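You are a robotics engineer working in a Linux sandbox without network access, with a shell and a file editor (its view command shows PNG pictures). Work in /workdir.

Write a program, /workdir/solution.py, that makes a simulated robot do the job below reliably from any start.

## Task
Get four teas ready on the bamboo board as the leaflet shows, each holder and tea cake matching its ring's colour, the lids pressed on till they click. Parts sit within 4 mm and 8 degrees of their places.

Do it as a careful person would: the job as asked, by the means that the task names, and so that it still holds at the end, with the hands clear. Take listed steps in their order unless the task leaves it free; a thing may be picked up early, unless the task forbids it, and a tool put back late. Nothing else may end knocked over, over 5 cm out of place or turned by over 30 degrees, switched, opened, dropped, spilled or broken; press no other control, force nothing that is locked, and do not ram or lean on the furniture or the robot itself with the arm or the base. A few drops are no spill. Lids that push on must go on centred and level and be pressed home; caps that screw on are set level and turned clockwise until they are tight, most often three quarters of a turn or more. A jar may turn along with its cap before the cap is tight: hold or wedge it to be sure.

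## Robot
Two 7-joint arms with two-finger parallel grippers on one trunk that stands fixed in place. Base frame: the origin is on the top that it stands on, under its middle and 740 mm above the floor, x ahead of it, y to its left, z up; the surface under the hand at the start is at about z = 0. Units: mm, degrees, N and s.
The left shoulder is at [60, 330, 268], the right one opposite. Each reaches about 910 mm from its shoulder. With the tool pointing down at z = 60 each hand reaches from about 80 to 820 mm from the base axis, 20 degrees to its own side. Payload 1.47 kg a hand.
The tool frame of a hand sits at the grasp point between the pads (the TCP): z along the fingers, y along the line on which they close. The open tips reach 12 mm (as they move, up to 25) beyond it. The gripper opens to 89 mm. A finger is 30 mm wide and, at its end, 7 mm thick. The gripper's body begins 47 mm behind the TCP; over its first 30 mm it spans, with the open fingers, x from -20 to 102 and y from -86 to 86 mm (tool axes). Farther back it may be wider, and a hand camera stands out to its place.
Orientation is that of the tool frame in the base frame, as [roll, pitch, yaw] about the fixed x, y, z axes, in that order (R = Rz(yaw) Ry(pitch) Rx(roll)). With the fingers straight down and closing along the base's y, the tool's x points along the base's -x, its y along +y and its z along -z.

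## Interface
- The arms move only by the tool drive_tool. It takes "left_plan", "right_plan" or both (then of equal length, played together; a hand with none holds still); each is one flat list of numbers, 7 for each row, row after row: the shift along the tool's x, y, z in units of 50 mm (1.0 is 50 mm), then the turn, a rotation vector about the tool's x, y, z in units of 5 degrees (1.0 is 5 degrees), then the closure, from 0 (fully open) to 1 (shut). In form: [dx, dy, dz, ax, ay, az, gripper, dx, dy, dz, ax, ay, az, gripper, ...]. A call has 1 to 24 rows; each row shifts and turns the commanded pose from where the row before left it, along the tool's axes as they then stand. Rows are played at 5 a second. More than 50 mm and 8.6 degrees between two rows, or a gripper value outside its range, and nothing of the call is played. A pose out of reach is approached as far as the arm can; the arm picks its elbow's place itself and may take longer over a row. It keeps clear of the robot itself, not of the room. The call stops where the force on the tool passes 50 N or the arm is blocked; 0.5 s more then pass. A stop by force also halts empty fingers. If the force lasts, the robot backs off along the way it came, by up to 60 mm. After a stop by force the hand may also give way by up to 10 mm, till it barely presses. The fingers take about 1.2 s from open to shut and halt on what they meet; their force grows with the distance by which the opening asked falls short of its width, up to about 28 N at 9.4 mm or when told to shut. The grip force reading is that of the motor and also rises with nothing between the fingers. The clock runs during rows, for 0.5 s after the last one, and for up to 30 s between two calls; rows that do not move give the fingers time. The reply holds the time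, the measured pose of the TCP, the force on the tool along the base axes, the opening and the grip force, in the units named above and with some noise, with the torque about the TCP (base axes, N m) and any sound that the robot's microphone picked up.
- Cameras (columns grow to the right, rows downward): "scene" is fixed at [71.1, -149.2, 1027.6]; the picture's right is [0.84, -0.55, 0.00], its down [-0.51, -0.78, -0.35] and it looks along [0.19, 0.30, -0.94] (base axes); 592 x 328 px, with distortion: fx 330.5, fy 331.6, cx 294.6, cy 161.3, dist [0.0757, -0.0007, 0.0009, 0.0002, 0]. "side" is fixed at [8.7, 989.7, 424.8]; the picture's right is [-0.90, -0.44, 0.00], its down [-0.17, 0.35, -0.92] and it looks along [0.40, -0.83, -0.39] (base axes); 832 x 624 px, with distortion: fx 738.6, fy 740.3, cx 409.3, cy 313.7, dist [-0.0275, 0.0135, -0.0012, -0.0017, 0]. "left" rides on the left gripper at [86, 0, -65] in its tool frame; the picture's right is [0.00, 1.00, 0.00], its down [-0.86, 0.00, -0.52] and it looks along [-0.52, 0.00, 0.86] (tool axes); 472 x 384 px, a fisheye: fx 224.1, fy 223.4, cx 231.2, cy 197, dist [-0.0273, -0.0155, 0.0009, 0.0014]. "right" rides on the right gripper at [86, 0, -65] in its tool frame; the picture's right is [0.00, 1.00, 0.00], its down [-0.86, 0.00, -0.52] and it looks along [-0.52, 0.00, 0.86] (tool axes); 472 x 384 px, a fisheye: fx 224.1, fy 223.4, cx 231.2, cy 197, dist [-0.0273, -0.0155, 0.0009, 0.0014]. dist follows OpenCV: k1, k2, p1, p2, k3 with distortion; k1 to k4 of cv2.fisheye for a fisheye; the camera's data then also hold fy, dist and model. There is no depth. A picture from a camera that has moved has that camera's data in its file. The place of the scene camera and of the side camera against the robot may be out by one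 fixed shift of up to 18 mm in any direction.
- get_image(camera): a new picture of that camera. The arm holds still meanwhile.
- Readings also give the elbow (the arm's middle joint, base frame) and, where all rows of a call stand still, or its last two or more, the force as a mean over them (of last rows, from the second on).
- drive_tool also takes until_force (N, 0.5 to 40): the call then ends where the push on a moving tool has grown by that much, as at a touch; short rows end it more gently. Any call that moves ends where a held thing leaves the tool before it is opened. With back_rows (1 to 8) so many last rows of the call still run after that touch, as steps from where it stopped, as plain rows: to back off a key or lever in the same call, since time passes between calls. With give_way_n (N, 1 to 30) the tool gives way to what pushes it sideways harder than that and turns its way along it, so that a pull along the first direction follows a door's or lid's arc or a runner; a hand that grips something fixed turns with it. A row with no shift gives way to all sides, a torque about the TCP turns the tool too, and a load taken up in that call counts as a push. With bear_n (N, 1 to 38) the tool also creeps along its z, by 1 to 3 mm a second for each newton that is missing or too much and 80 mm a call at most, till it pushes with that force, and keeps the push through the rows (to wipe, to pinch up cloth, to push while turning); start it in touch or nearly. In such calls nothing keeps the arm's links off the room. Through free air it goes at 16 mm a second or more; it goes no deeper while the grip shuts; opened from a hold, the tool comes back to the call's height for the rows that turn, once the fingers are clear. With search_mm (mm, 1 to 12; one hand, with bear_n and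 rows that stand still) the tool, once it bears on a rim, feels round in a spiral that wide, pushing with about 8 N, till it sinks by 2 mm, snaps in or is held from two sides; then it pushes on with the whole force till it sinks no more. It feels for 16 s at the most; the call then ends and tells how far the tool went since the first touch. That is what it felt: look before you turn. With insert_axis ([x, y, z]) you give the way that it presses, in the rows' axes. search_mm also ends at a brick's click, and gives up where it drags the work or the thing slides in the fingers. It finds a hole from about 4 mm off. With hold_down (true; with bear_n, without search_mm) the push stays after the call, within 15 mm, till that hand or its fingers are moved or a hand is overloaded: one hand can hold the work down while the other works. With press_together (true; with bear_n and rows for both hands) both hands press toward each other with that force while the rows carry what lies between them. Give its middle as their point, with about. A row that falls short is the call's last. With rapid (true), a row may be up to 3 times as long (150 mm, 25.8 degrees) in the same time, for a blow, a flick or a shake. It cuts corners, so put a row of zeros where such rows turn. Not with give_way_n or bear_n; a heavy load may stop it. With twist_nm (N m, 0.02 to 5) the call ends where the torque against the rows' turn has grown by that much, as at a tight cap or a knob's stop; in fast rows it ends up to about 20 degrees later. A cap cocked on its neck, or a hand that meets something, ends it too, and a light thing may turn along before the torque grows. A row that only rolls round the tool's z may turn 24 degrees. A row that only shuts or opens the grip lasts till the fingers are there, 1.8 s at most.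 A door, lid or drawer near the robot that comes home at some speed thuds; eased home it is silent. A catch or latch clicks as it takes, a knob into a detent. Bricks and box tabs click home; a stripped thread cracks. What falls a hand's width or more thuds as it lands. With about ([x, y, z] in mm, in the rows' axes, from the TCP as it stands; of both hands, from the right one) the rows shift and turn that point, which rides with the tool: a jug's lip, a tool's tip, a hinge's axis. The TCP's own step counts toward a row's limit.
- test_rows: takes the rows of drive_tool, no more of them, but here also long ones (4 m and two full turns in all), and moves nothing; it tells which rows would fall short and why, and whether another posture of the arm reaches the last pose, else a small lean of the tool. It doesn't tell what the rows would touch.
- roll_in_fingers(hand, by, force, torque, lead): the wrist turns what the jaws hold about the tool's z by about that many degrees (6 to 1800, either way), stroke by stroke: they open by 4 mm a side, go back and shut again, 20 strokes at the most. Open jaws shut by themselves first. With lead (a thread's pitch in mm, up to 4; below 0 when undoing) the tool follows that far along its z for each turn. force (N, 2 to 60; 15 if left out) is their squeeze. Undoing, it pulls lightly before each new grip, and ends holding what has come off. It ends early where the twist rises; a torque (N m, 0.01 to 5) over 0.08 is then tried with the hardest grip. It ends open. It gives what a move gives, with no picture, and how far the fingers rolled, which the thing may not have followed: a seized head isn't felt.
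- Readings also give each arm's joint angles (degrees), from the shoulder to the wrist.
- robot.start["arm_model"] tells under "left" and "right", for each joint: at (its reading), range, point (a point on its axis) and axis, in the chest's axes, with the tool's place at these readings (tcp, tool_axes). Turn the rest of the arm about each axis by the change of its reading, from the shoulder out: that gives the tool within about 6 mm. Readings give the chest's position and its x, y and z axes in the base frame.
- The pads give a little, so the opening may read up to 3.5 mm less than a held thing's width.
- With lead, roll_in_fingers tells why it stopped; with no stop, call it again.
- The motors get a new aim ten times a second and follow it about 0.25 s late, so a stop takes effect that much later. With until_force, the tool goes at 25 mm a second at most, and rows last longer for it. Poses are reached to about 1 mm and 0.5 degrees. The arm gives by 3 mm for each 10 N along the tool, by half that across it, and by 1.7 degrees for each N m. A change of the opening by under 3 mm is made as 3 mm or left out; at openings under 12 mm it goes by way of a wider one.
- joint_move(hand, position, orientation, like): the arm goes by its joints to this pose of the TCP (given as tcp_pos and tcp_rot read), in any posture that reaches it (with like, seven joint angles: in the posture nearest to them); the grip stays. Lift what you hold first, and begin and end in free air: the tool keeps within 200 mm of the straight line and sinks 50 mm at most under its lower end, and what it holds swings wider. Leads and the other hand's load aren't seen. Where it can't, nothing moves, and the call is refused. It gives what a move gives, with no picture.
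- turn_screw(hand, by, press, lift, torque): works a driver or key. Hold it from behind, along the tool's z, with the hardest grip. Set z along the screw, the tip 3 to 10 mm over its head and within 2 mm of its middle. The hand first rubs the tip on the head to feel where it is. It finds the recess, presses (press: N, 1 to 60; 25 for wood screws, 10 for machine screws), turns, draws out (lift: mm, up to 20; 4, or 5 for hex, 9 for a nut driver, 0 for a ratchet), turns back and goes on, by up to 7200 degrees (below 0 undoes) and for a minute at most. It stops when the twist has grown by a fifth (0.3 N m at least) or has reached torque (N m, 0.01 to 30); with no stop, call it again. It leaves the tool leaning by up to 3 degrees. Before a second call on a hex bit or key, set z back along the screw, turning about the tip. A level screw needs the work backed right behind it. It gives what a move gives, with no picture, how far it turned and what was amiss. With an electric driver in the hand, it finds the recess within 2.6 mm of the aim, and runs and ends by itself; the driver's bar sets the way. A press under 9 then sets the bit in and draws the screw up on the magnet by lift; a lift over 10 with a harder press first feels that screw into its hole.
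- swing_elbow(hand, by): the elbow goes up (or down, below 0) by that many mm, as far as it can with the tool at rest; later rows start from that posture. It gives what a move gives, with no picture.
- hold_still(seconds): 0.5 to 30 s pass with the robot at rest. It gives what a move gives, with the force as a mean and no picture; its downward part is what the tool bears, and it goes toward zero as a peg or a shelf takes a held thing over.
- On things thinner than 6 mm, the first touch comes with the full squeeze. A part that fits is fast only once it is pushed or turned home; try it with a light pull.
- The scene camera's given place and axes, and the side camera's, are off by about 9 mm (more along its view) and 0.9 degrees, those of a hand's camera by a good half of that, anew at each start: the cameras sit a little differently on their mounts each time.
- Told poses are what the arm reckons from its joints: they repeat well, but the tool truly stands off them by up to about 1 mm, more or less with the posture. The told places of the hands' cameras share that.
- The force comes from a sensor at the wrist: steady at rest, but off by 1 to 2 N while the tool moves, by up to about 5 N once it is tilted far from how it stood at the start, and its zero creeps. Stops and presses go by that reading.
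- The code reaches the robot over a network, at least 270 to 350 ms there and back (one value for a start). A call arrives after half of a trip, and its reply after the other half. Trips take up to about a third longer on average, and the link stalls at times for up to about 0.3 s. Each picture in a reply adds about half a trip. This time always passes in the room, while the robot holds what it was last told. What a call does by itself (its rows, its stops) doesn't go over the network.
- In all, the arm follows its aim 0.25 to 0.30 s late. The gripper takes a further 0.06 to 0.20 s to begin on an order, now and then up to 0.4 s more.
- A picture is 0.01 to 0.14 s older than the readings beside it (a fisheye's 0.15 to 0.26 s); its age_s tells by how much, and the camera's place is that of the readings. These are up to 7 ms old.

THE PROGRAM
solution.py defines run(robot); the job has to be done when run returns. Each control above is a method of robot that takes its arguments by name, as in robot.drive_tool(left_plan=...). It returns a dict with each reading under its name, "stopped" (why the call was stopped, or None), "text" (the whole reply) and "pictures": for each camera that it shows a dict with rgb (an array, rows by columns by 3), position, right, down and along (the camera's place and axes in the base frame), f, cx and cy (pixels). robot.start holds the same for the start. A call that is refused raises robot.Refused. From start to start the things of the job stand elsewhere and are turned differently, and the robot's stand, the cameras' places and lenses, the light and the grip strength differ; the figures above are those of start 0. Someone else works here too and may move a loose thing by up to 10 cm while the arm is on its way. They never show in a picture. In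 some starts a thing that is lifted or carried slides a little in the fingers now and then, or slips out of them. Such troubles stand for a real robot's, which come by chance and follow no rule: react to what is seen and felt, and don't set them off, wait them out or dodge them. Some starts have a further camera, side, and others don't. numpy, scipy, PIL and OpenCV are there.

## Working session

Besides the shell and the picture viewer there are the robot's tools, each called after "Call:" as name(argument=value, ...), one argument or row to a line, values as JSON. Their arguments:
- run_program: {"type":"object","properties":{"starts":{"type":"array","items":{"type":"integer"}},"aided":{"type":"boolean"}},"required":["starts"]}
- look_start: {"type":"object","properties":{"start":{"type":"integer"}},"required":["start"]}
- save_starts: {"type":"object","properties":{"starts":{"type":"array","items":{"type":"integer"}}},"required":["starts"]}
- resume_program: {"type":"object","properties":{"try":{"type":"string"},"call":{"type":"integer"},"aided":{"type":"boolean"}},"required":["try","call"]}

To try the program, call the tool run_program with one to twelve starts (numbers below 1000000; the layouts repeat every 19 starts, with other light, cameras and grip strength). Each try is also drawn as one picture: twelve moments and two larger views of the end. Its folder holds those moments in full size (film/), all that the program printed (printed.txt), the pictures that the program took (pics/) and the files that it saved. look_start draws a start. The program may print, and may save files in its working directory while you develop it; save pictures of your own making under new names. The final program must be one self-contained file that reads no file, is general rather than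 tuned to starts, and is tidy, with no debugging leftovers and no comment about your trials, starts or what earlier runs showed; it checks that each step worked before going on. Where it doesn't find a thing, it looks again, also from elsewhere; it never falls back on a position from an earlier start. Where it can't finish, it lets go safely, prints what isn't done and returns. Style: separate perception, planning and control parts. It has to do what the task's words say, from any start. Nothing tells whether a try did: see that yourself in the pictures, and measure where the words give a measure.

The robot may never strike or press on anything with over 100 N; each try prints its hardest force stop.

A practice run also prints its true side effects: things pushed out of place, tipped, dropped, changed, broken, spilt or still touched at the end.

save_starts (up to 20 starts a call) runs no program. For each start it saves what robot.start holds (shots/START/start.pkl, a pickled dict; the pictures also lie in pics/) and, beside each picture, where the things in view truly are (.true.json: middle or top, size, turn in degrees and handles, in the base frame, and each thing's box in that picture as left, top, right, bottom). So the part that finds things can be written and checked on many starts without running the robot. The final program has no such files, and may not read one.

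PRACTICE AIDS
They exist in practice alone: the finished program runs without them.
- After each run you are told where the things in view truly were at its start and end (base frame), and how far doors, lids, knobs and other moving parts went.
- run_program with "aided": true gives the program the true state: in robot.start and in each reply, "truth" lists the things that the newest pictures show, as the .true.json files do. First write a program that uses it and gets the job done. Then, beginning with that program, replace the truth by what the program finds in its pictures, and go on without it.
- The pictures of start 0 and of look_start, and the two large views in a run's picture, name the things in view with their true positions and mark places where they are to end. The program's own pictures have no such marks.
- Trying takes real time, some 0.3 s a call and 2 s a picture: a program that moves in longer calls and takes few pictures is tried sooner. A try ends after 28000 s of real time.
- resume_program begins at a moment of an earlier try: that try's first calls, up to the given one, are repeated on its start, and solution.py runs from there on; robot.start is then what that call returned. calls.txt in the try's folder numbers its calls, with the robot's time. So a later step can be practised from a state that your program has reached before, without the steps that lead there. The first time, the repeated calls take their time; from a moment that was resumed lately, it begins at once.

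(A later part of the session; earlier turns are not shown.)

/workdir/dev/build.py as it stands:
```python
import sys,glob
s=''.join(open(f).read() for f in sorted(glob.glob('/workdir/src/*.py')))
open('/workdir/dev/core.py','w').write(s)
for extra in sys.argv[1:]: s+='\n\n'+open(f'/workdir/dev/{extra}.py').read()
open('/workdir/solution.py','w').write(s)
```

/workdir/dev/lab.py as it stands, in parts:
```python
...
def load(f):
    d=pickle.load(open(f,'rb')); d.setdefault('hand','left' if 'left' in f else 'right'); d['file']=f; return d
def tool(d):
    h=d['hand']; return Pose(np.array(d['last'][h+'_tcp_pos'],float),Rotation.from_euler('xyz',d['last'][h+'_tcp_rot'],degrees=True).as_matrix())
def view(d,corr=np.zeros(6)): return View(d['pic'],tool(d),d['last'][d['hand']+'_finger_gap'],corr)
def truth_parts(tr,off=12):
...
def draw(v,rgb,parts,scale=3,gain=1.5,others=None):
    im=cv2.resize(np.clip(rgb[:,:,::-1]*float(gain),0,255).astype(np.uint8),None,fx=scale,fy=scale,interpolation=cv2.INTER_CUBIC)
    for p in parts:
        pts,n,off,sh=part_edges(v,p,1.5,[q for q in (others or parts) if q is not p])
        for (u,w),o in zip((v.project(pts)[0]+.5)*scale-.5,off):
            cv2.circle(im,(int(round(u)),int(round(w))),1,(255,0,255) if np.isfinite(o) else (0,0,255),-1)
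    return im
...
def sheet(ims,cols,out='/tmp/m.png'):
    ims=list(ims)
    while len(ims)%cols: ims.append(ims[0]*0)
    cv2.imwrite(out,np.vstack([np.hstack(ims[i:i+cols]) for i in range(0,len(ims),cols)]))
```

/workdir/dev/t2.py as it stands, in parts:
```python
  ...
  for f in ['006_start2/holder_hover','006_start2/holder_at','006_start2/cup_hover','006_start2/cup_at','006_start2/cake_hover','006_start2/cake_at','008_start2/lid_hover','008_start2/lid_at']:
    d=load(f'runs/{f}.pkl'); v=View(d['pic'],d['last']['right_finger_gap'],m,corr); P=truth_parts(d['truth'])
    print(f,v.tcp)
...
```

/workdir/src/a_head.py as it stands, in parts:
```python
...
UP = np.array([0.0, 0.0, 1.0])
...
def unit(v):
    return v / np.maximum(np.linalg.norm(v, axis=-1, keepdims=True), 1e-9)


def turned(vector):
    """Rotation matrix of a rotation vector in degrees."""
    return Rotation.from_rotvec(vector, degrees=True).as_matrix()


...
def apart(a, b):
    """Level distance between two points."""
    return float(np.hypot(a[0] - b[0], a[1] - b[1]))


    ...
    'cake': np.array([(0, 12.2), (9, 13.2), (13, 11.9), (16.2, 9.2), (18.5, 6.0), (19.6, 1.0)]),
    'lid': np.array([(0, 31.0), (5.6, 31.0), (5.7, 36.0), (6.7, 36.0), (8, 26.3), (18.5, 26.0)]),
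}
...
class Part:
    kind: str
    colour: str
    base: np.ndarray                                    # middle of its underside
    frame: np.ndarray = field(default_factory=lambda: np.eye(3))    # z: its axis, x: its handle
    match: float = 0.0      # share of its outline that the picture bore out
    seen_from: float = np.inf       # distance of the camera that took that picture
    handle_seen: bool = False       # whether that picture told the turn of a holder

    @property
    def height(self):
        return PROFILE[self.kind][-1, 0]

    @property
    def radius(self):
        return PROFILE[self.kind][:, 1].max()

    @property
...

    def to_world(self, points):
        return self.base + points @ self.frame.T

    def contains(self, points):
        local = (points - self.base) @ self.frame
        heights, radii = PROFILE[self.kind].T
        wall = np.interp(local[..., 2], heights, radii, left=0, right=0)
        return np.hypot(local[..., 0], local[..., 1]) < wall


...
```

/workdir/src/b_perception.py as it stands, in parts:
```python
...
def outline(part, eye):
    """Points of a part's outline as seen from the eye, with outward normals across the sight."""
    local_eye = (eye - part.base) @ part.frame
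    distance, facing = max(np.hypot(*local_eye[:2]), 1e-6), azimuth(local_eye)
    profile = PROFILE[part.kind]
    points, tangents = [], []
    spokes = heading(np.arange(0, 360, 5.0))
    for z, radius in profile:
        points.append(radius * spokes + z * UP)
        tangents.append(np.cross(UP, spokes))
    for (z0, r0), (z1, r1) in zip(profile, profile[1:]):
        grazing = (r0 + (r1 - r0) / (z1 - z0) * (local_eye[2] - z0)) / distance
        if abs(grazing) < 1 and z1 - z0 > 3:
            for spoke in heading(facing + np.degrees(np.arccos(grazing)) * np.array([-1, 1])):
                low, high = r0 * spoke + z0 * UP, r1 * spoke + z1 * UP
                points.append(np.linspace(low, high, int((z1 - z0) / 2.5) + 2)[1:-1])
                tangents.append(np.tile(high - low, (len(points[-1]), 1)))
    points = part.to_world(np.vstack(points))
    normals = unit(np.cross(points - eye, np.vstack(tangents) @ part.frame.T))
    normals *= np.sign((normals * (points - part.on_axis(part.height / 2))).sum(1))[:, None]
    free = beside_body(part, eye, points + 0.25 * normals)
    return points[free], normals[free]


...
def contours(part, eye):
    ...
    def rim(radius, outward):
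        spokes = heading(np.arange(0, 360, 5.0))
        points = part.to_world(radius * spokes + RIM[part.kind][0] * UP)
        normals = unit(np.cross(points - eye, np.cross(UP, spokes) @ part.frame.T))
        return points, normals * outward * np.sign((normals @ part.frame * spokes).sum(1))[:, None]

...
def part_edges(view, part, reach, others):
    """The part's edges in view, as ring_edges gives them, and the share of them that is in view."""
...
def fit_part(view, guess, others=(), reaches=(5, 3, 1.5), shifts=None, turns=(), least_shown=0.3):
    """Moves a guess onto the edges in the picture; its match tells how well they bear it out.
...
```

View /tmp/m.png

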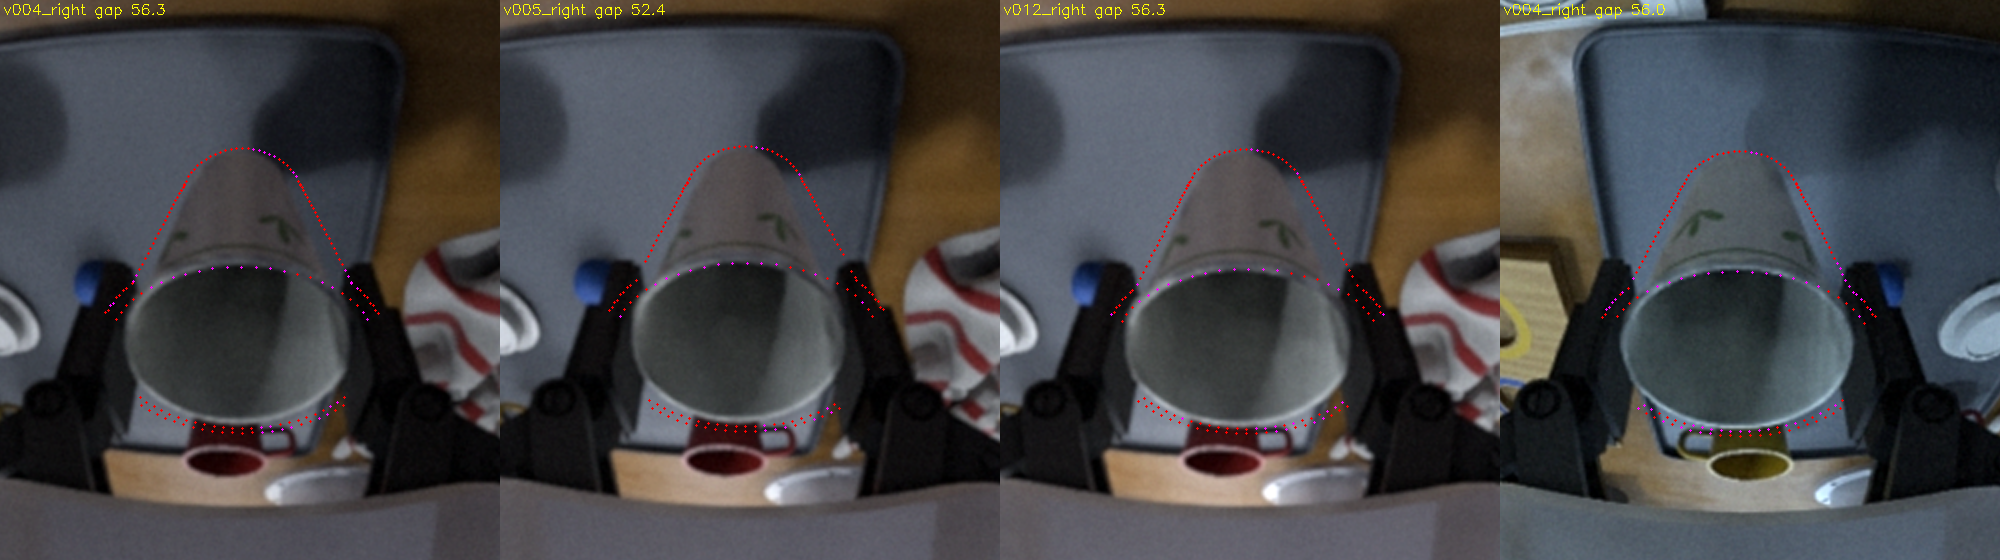

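```bash
cd /workdir && python3 - <<'EOF'
import re
s=open('src/a_head.py').read()
s=s.replace("""    handle_seen: bool = False       # whether that picture told the turn of a holder
""","""    handle_seen: bool = False       # whether that picture told the turn of a holder
    squeeze: float = 1.0    # share of its width along y that a grip leaves to it
""")
s=s.replace("""    def to_world(self, points):
        return self.base + points @ self.frame.T

    def contains(self, points):
        local = (points - self.base) @ self.frame
""","""    def to_world(self, points):
        return self.base + (points * (1, self.squeeze, 1)) @ self.frame.T

    def to_local(self, points):
        return (points - self.base) @ self.frame / (1, self.squeeze, 1)

    def contains(self, points):
        local = self.to_local(points)
""")
s=s.replace("""    'lid': np.array([(0, 31.0), (5.6, 31.0), (5.7, 36.0), (6.7, 36.0), (8, 26.3), (18.5, 26.0)]),""",
"""    'lid': np.array([(0, 36.0), (6.2, 36.0), (8, 26.5), (18.5, 25.0)]),""")
open('src/a_head.py','w').write(s)
s=open('src/b_perception.py').read()
s=s.replace("local_eye = (eye - part.base) @ part.frame\n","local_eye = part.to_local(eye)\n")
s=s.replace("normals = unit(np.cross(points - eye, np.vstack(tangents) @ part.frame.T))","normals = unit(np.cross(points - eye, part.to_world(np.vstack(tangents)) - part.base))")
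s=s.replace("normals = unit(np.cross(points - eye, np.cross(UP, spokes) @ part.frame.T))","normals = unit(np.cross(points - eye, part.to_world(np.cross(UP, spokes)) - part.base))")
open('src/b_perception.py','w').write(s)
EOF
python3 dev/build.py; cat > dev/t18.py <<'EOF'
from lab import *
ims=[]
for r,ns in (('start0',(1,2,3,4,5,9,12)),('start2',(2,3,4,5,12))):
  corr=load(glob.glob(f'runs/014_{r}/v*right_take*')[0])['corr']
  for n in ns:
    d=load(f'runs/015_{r}/v{n:03d}_right.pkl'); v=view(d,corr); gap=d['last']['right_finger_gap']
    p=min((q for q in truth_parts(d['truth']) if q.kind=='cup'),key=lambda q:apart(q.base,v.tool.position))
    if p.base[2]<10: continue
    p.frame=turned(v.tool.turn*UP); res=[]
    for sq in np.arange(.7,1.01,.02):
        q=fit_part(v,replace(p,squeeze=sq),reaches=(3,1.5),shifts=np.eye(3),least_shown=.2); pts,nn,o,sh=part_edges(v,q,1.5,[])
        res.append((np.sum(np.exp(-np.nan_to_num(o,nan=9)**2/.5))/len(o),sq,q))
    b=max(res,key=lambda t:t[0]); q=b[2]
    print(r,n,'gap',gap,'squeeze %.2f'%b[1],'gap/68 %.2f'%(gap/68.6),'match %.2f'%q.match,(q.base-p.base)@p.frame)
    if n in(4,5): ims.append(draw(v,d['pic']['rgb'],[q],2,1.6)[200:760,220:720])
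sheet(ims,4)
EOF
python3 dev/t18.py
```

```text
start0 1 gap 63.1 squeeze 0.92 gap/68 0.92 match 0.61 [ 0.53  0.62 -0.24]
start0 2 gap 61.6 squeeze 0.92 gap/68 0.90 match 0.58 [-0.42  1.07  0.11]
start0 3 gap 59.2 squeeze 0.90 gap/68 0.86 match 0.59 [-0.16  0.99 -0.28]
start0 4 gap 56.3 squeeze 0.84 gap/68 0.82 match 0.59 [ 0.29 -0.01  0.14]
start0 5 gap 52.4 squeeze 0.80 gap/68 0.76 match 0.61 [-0.3   0.77 -0.36]
start0 9 gap 56.1 squeeze 0.84 gap/68 0.82 match 0.61 [-0.55  0.78  0.38]
start0 12 gap 56.3 squeeze 0.84 gap/68 0.82 match 0.59 [-0.07  1.36  0.73]
start2 2 gap 59.3 squeeze 0.90 gap/68 0.86 match 0.67 [-1.03 -0.46 -0.54]
start2 3 gap 58.7 squeeze 0.88 gap/68 0.86 match 0.61 [-0.76 -0.58  0.34]
start2 4 gap 56.0 squeeze 0.84 gap/68 0.82 match 0.62 [-1.29 -0.94 -0.34]
start2 5 gap 51.7 squeeze 0.78 gap/68 0.75 match 0.62 [-0.84 -0.24  0.28]Traceback (most recent call last):
  File "/workdir/dev/t18.py", line 6, in <module>
    d=load(f'runs/015_{r}/v{n:03d}_right.pkl'); v=view(d,corr); gap=d['last']['right_finger_gap']
  File "/workdir/dev/lab.py", line 6, in load
    d=pickle.load(open(f,'rb')); d.setdefault('hand','left' if 'left' in f else 'right'); d['file']=f; return d
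                  ~~~~^^^^^^^^
FileNotFoundError: [Errno 2] No such file or directory: 'runs/015_start2/v012_right.pkl'
```

View /tmp/m.png

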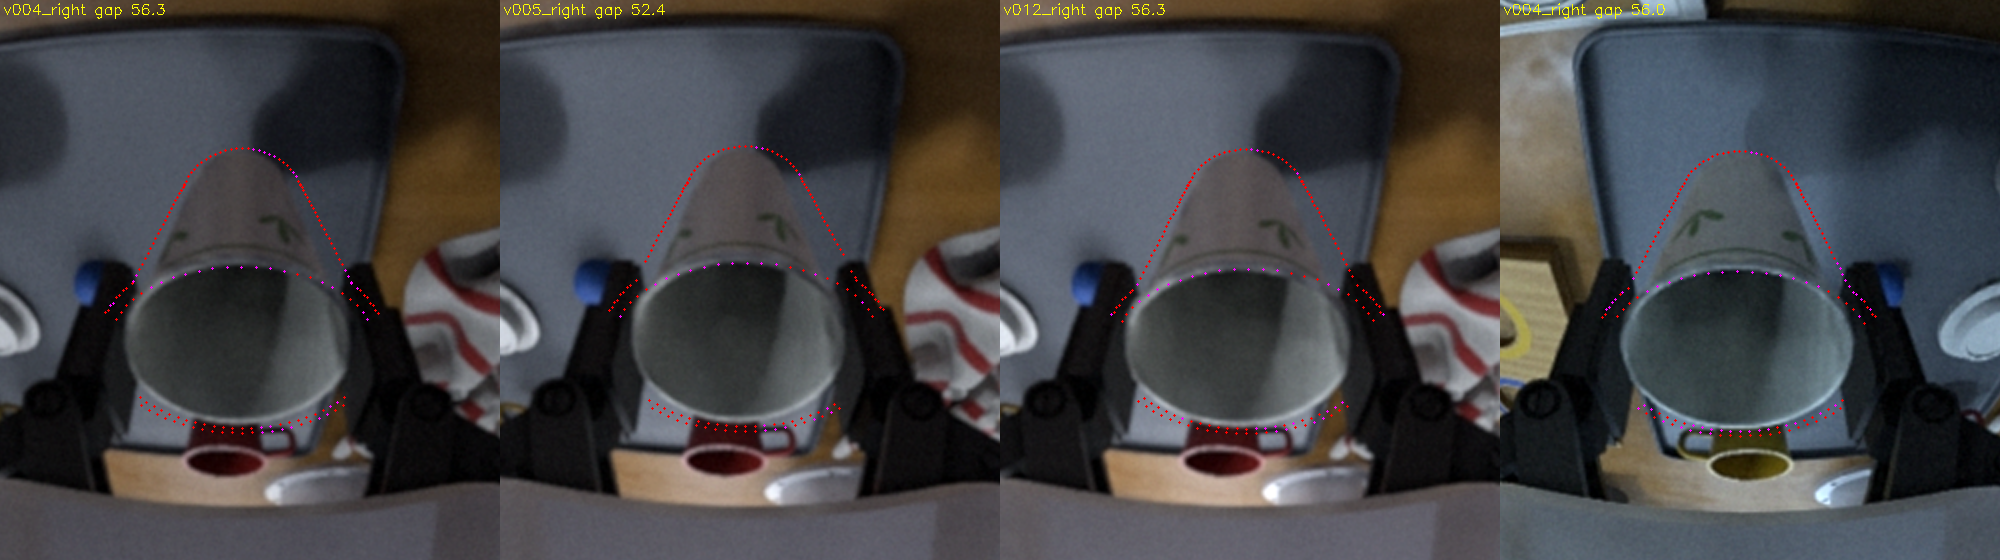

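```bash
cd /workdir && ls runs/014_start9/pics | head -8; ls runs/014_start9/pics | wc -l; ls runs/014_start9/*.pkl | wc -l; wc -l runs/014_start9/calls.txt; sed -n 1,12p runs/014_start9/calls.txt | cut -c1-200; du -sh runs; df -h /workdir | tail -1; python3 - <<'EOF'
import pickle,glob
d=pickle.load(open(glob.glob('/workdir/runs/014_start9/v097*')[0],'rb'))
print(d['last'].keys()); print(d['last']['text']); print(d['truth'][:2])
EOF
```

```text
000_left.json
000_left.png
000_right.json
000_right.png
000_scene.json
000_scene.png
000_side.json
000_side.png
240
116
515 runs/014_start9/calls.txt
1 5.5 s drive_tool
2 9.3 s drive_tool
3 14.9 s drive_tool
4 18.8 s drive_tool
5 19.1 s get_image
6 22.1 s drive_tool
7 22.4 s get_image
8 27.0 s drive_tool
9 27.3 s get_image
10 29.5 s drive_tool
11 29.8 s get_image
12 34.7 s drive_tool
491M	runs
/dev/vda        252G  2.0G   80G   3% /
dict_keys(['stopped', 'text', 'time', 'left_tcp_pos', 'left_tcp_rot', 'left_contact_force', 'left_mean force', 'left_moment', 'left_finger_gap', 'left_finger_force', 'left_joint angles', 'left_elbow', 'right_tcp_pos', 'right_tcp_rot', 'right_contact_force', 'right_mean force', 'right_moment', 'right_finger_gap', 'right_finger_force', 'right_joint angles', 'right_elbow', "left joints allow a turn about the tool's z of", 'chest position', 'chest axes'])
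time: 822.7
left_tcp_pos: [320.8, 253.3, 35.9]
left_tcp_rot: [179.9, 0.1, -20.2]
left_contact_force: [0.1, -0.6, 0.3]
left_mean force: [0.14, -0.46, 0.21]
left_moment: [0.08, 0.02, 0.01]
left_finger_gap: 61.2
left_finger_force: 0.1
left_joint angles: [5.7, -12.7, 12.5, 168.7, 7.0, 24.0, -8.6]
left_elbow: [44.0, 320.0, 564.9]
right_tcp_pos: [330.1, -560.2, 260.6]
right_tcp_rot: [-180.0, 0.1, -90.0]
right_contact_force: [0.0, 0.0, -0.3]
right_mean force: [0.15, -0.05, -0.25]
right_moment: [0.01, 0.0, 0.0]
right_finger_gap: 88.4
right_finger_force: 0.1
right_joint angles: [20.6, -39.0, -48.7, 132.7, -28.9, 77.2, 76.1]
right_elbow: [-73.9, -421.8, 517.9]
left joints allow a turn about the tool's z of: [180.0, -210.0]
chest position: [0.1, -0.0, 268.1]
chest axes: [[1.0, 0.0, 0.0], [0.0, 1.0, 0.0], [0.0, 0.0, 1.0]]
[{'name': 'bamboo cup board', 'centre': [284.0, 36.0, 9.0], 'size': [250.0, 210.0, 18.0], 'yaw': -90.0, 'tilt': 0, 'foot_top_z': [0.0, 18.0]}, {'name': 'blue cup holder', 'centre': [231.0, -30.0, 29.0], 'size': [86.0, 62.0, 42.0], 'yaw': -94.0, 'tilt': 0, 'foot_top_z': [8.0, 50.0]}]
```

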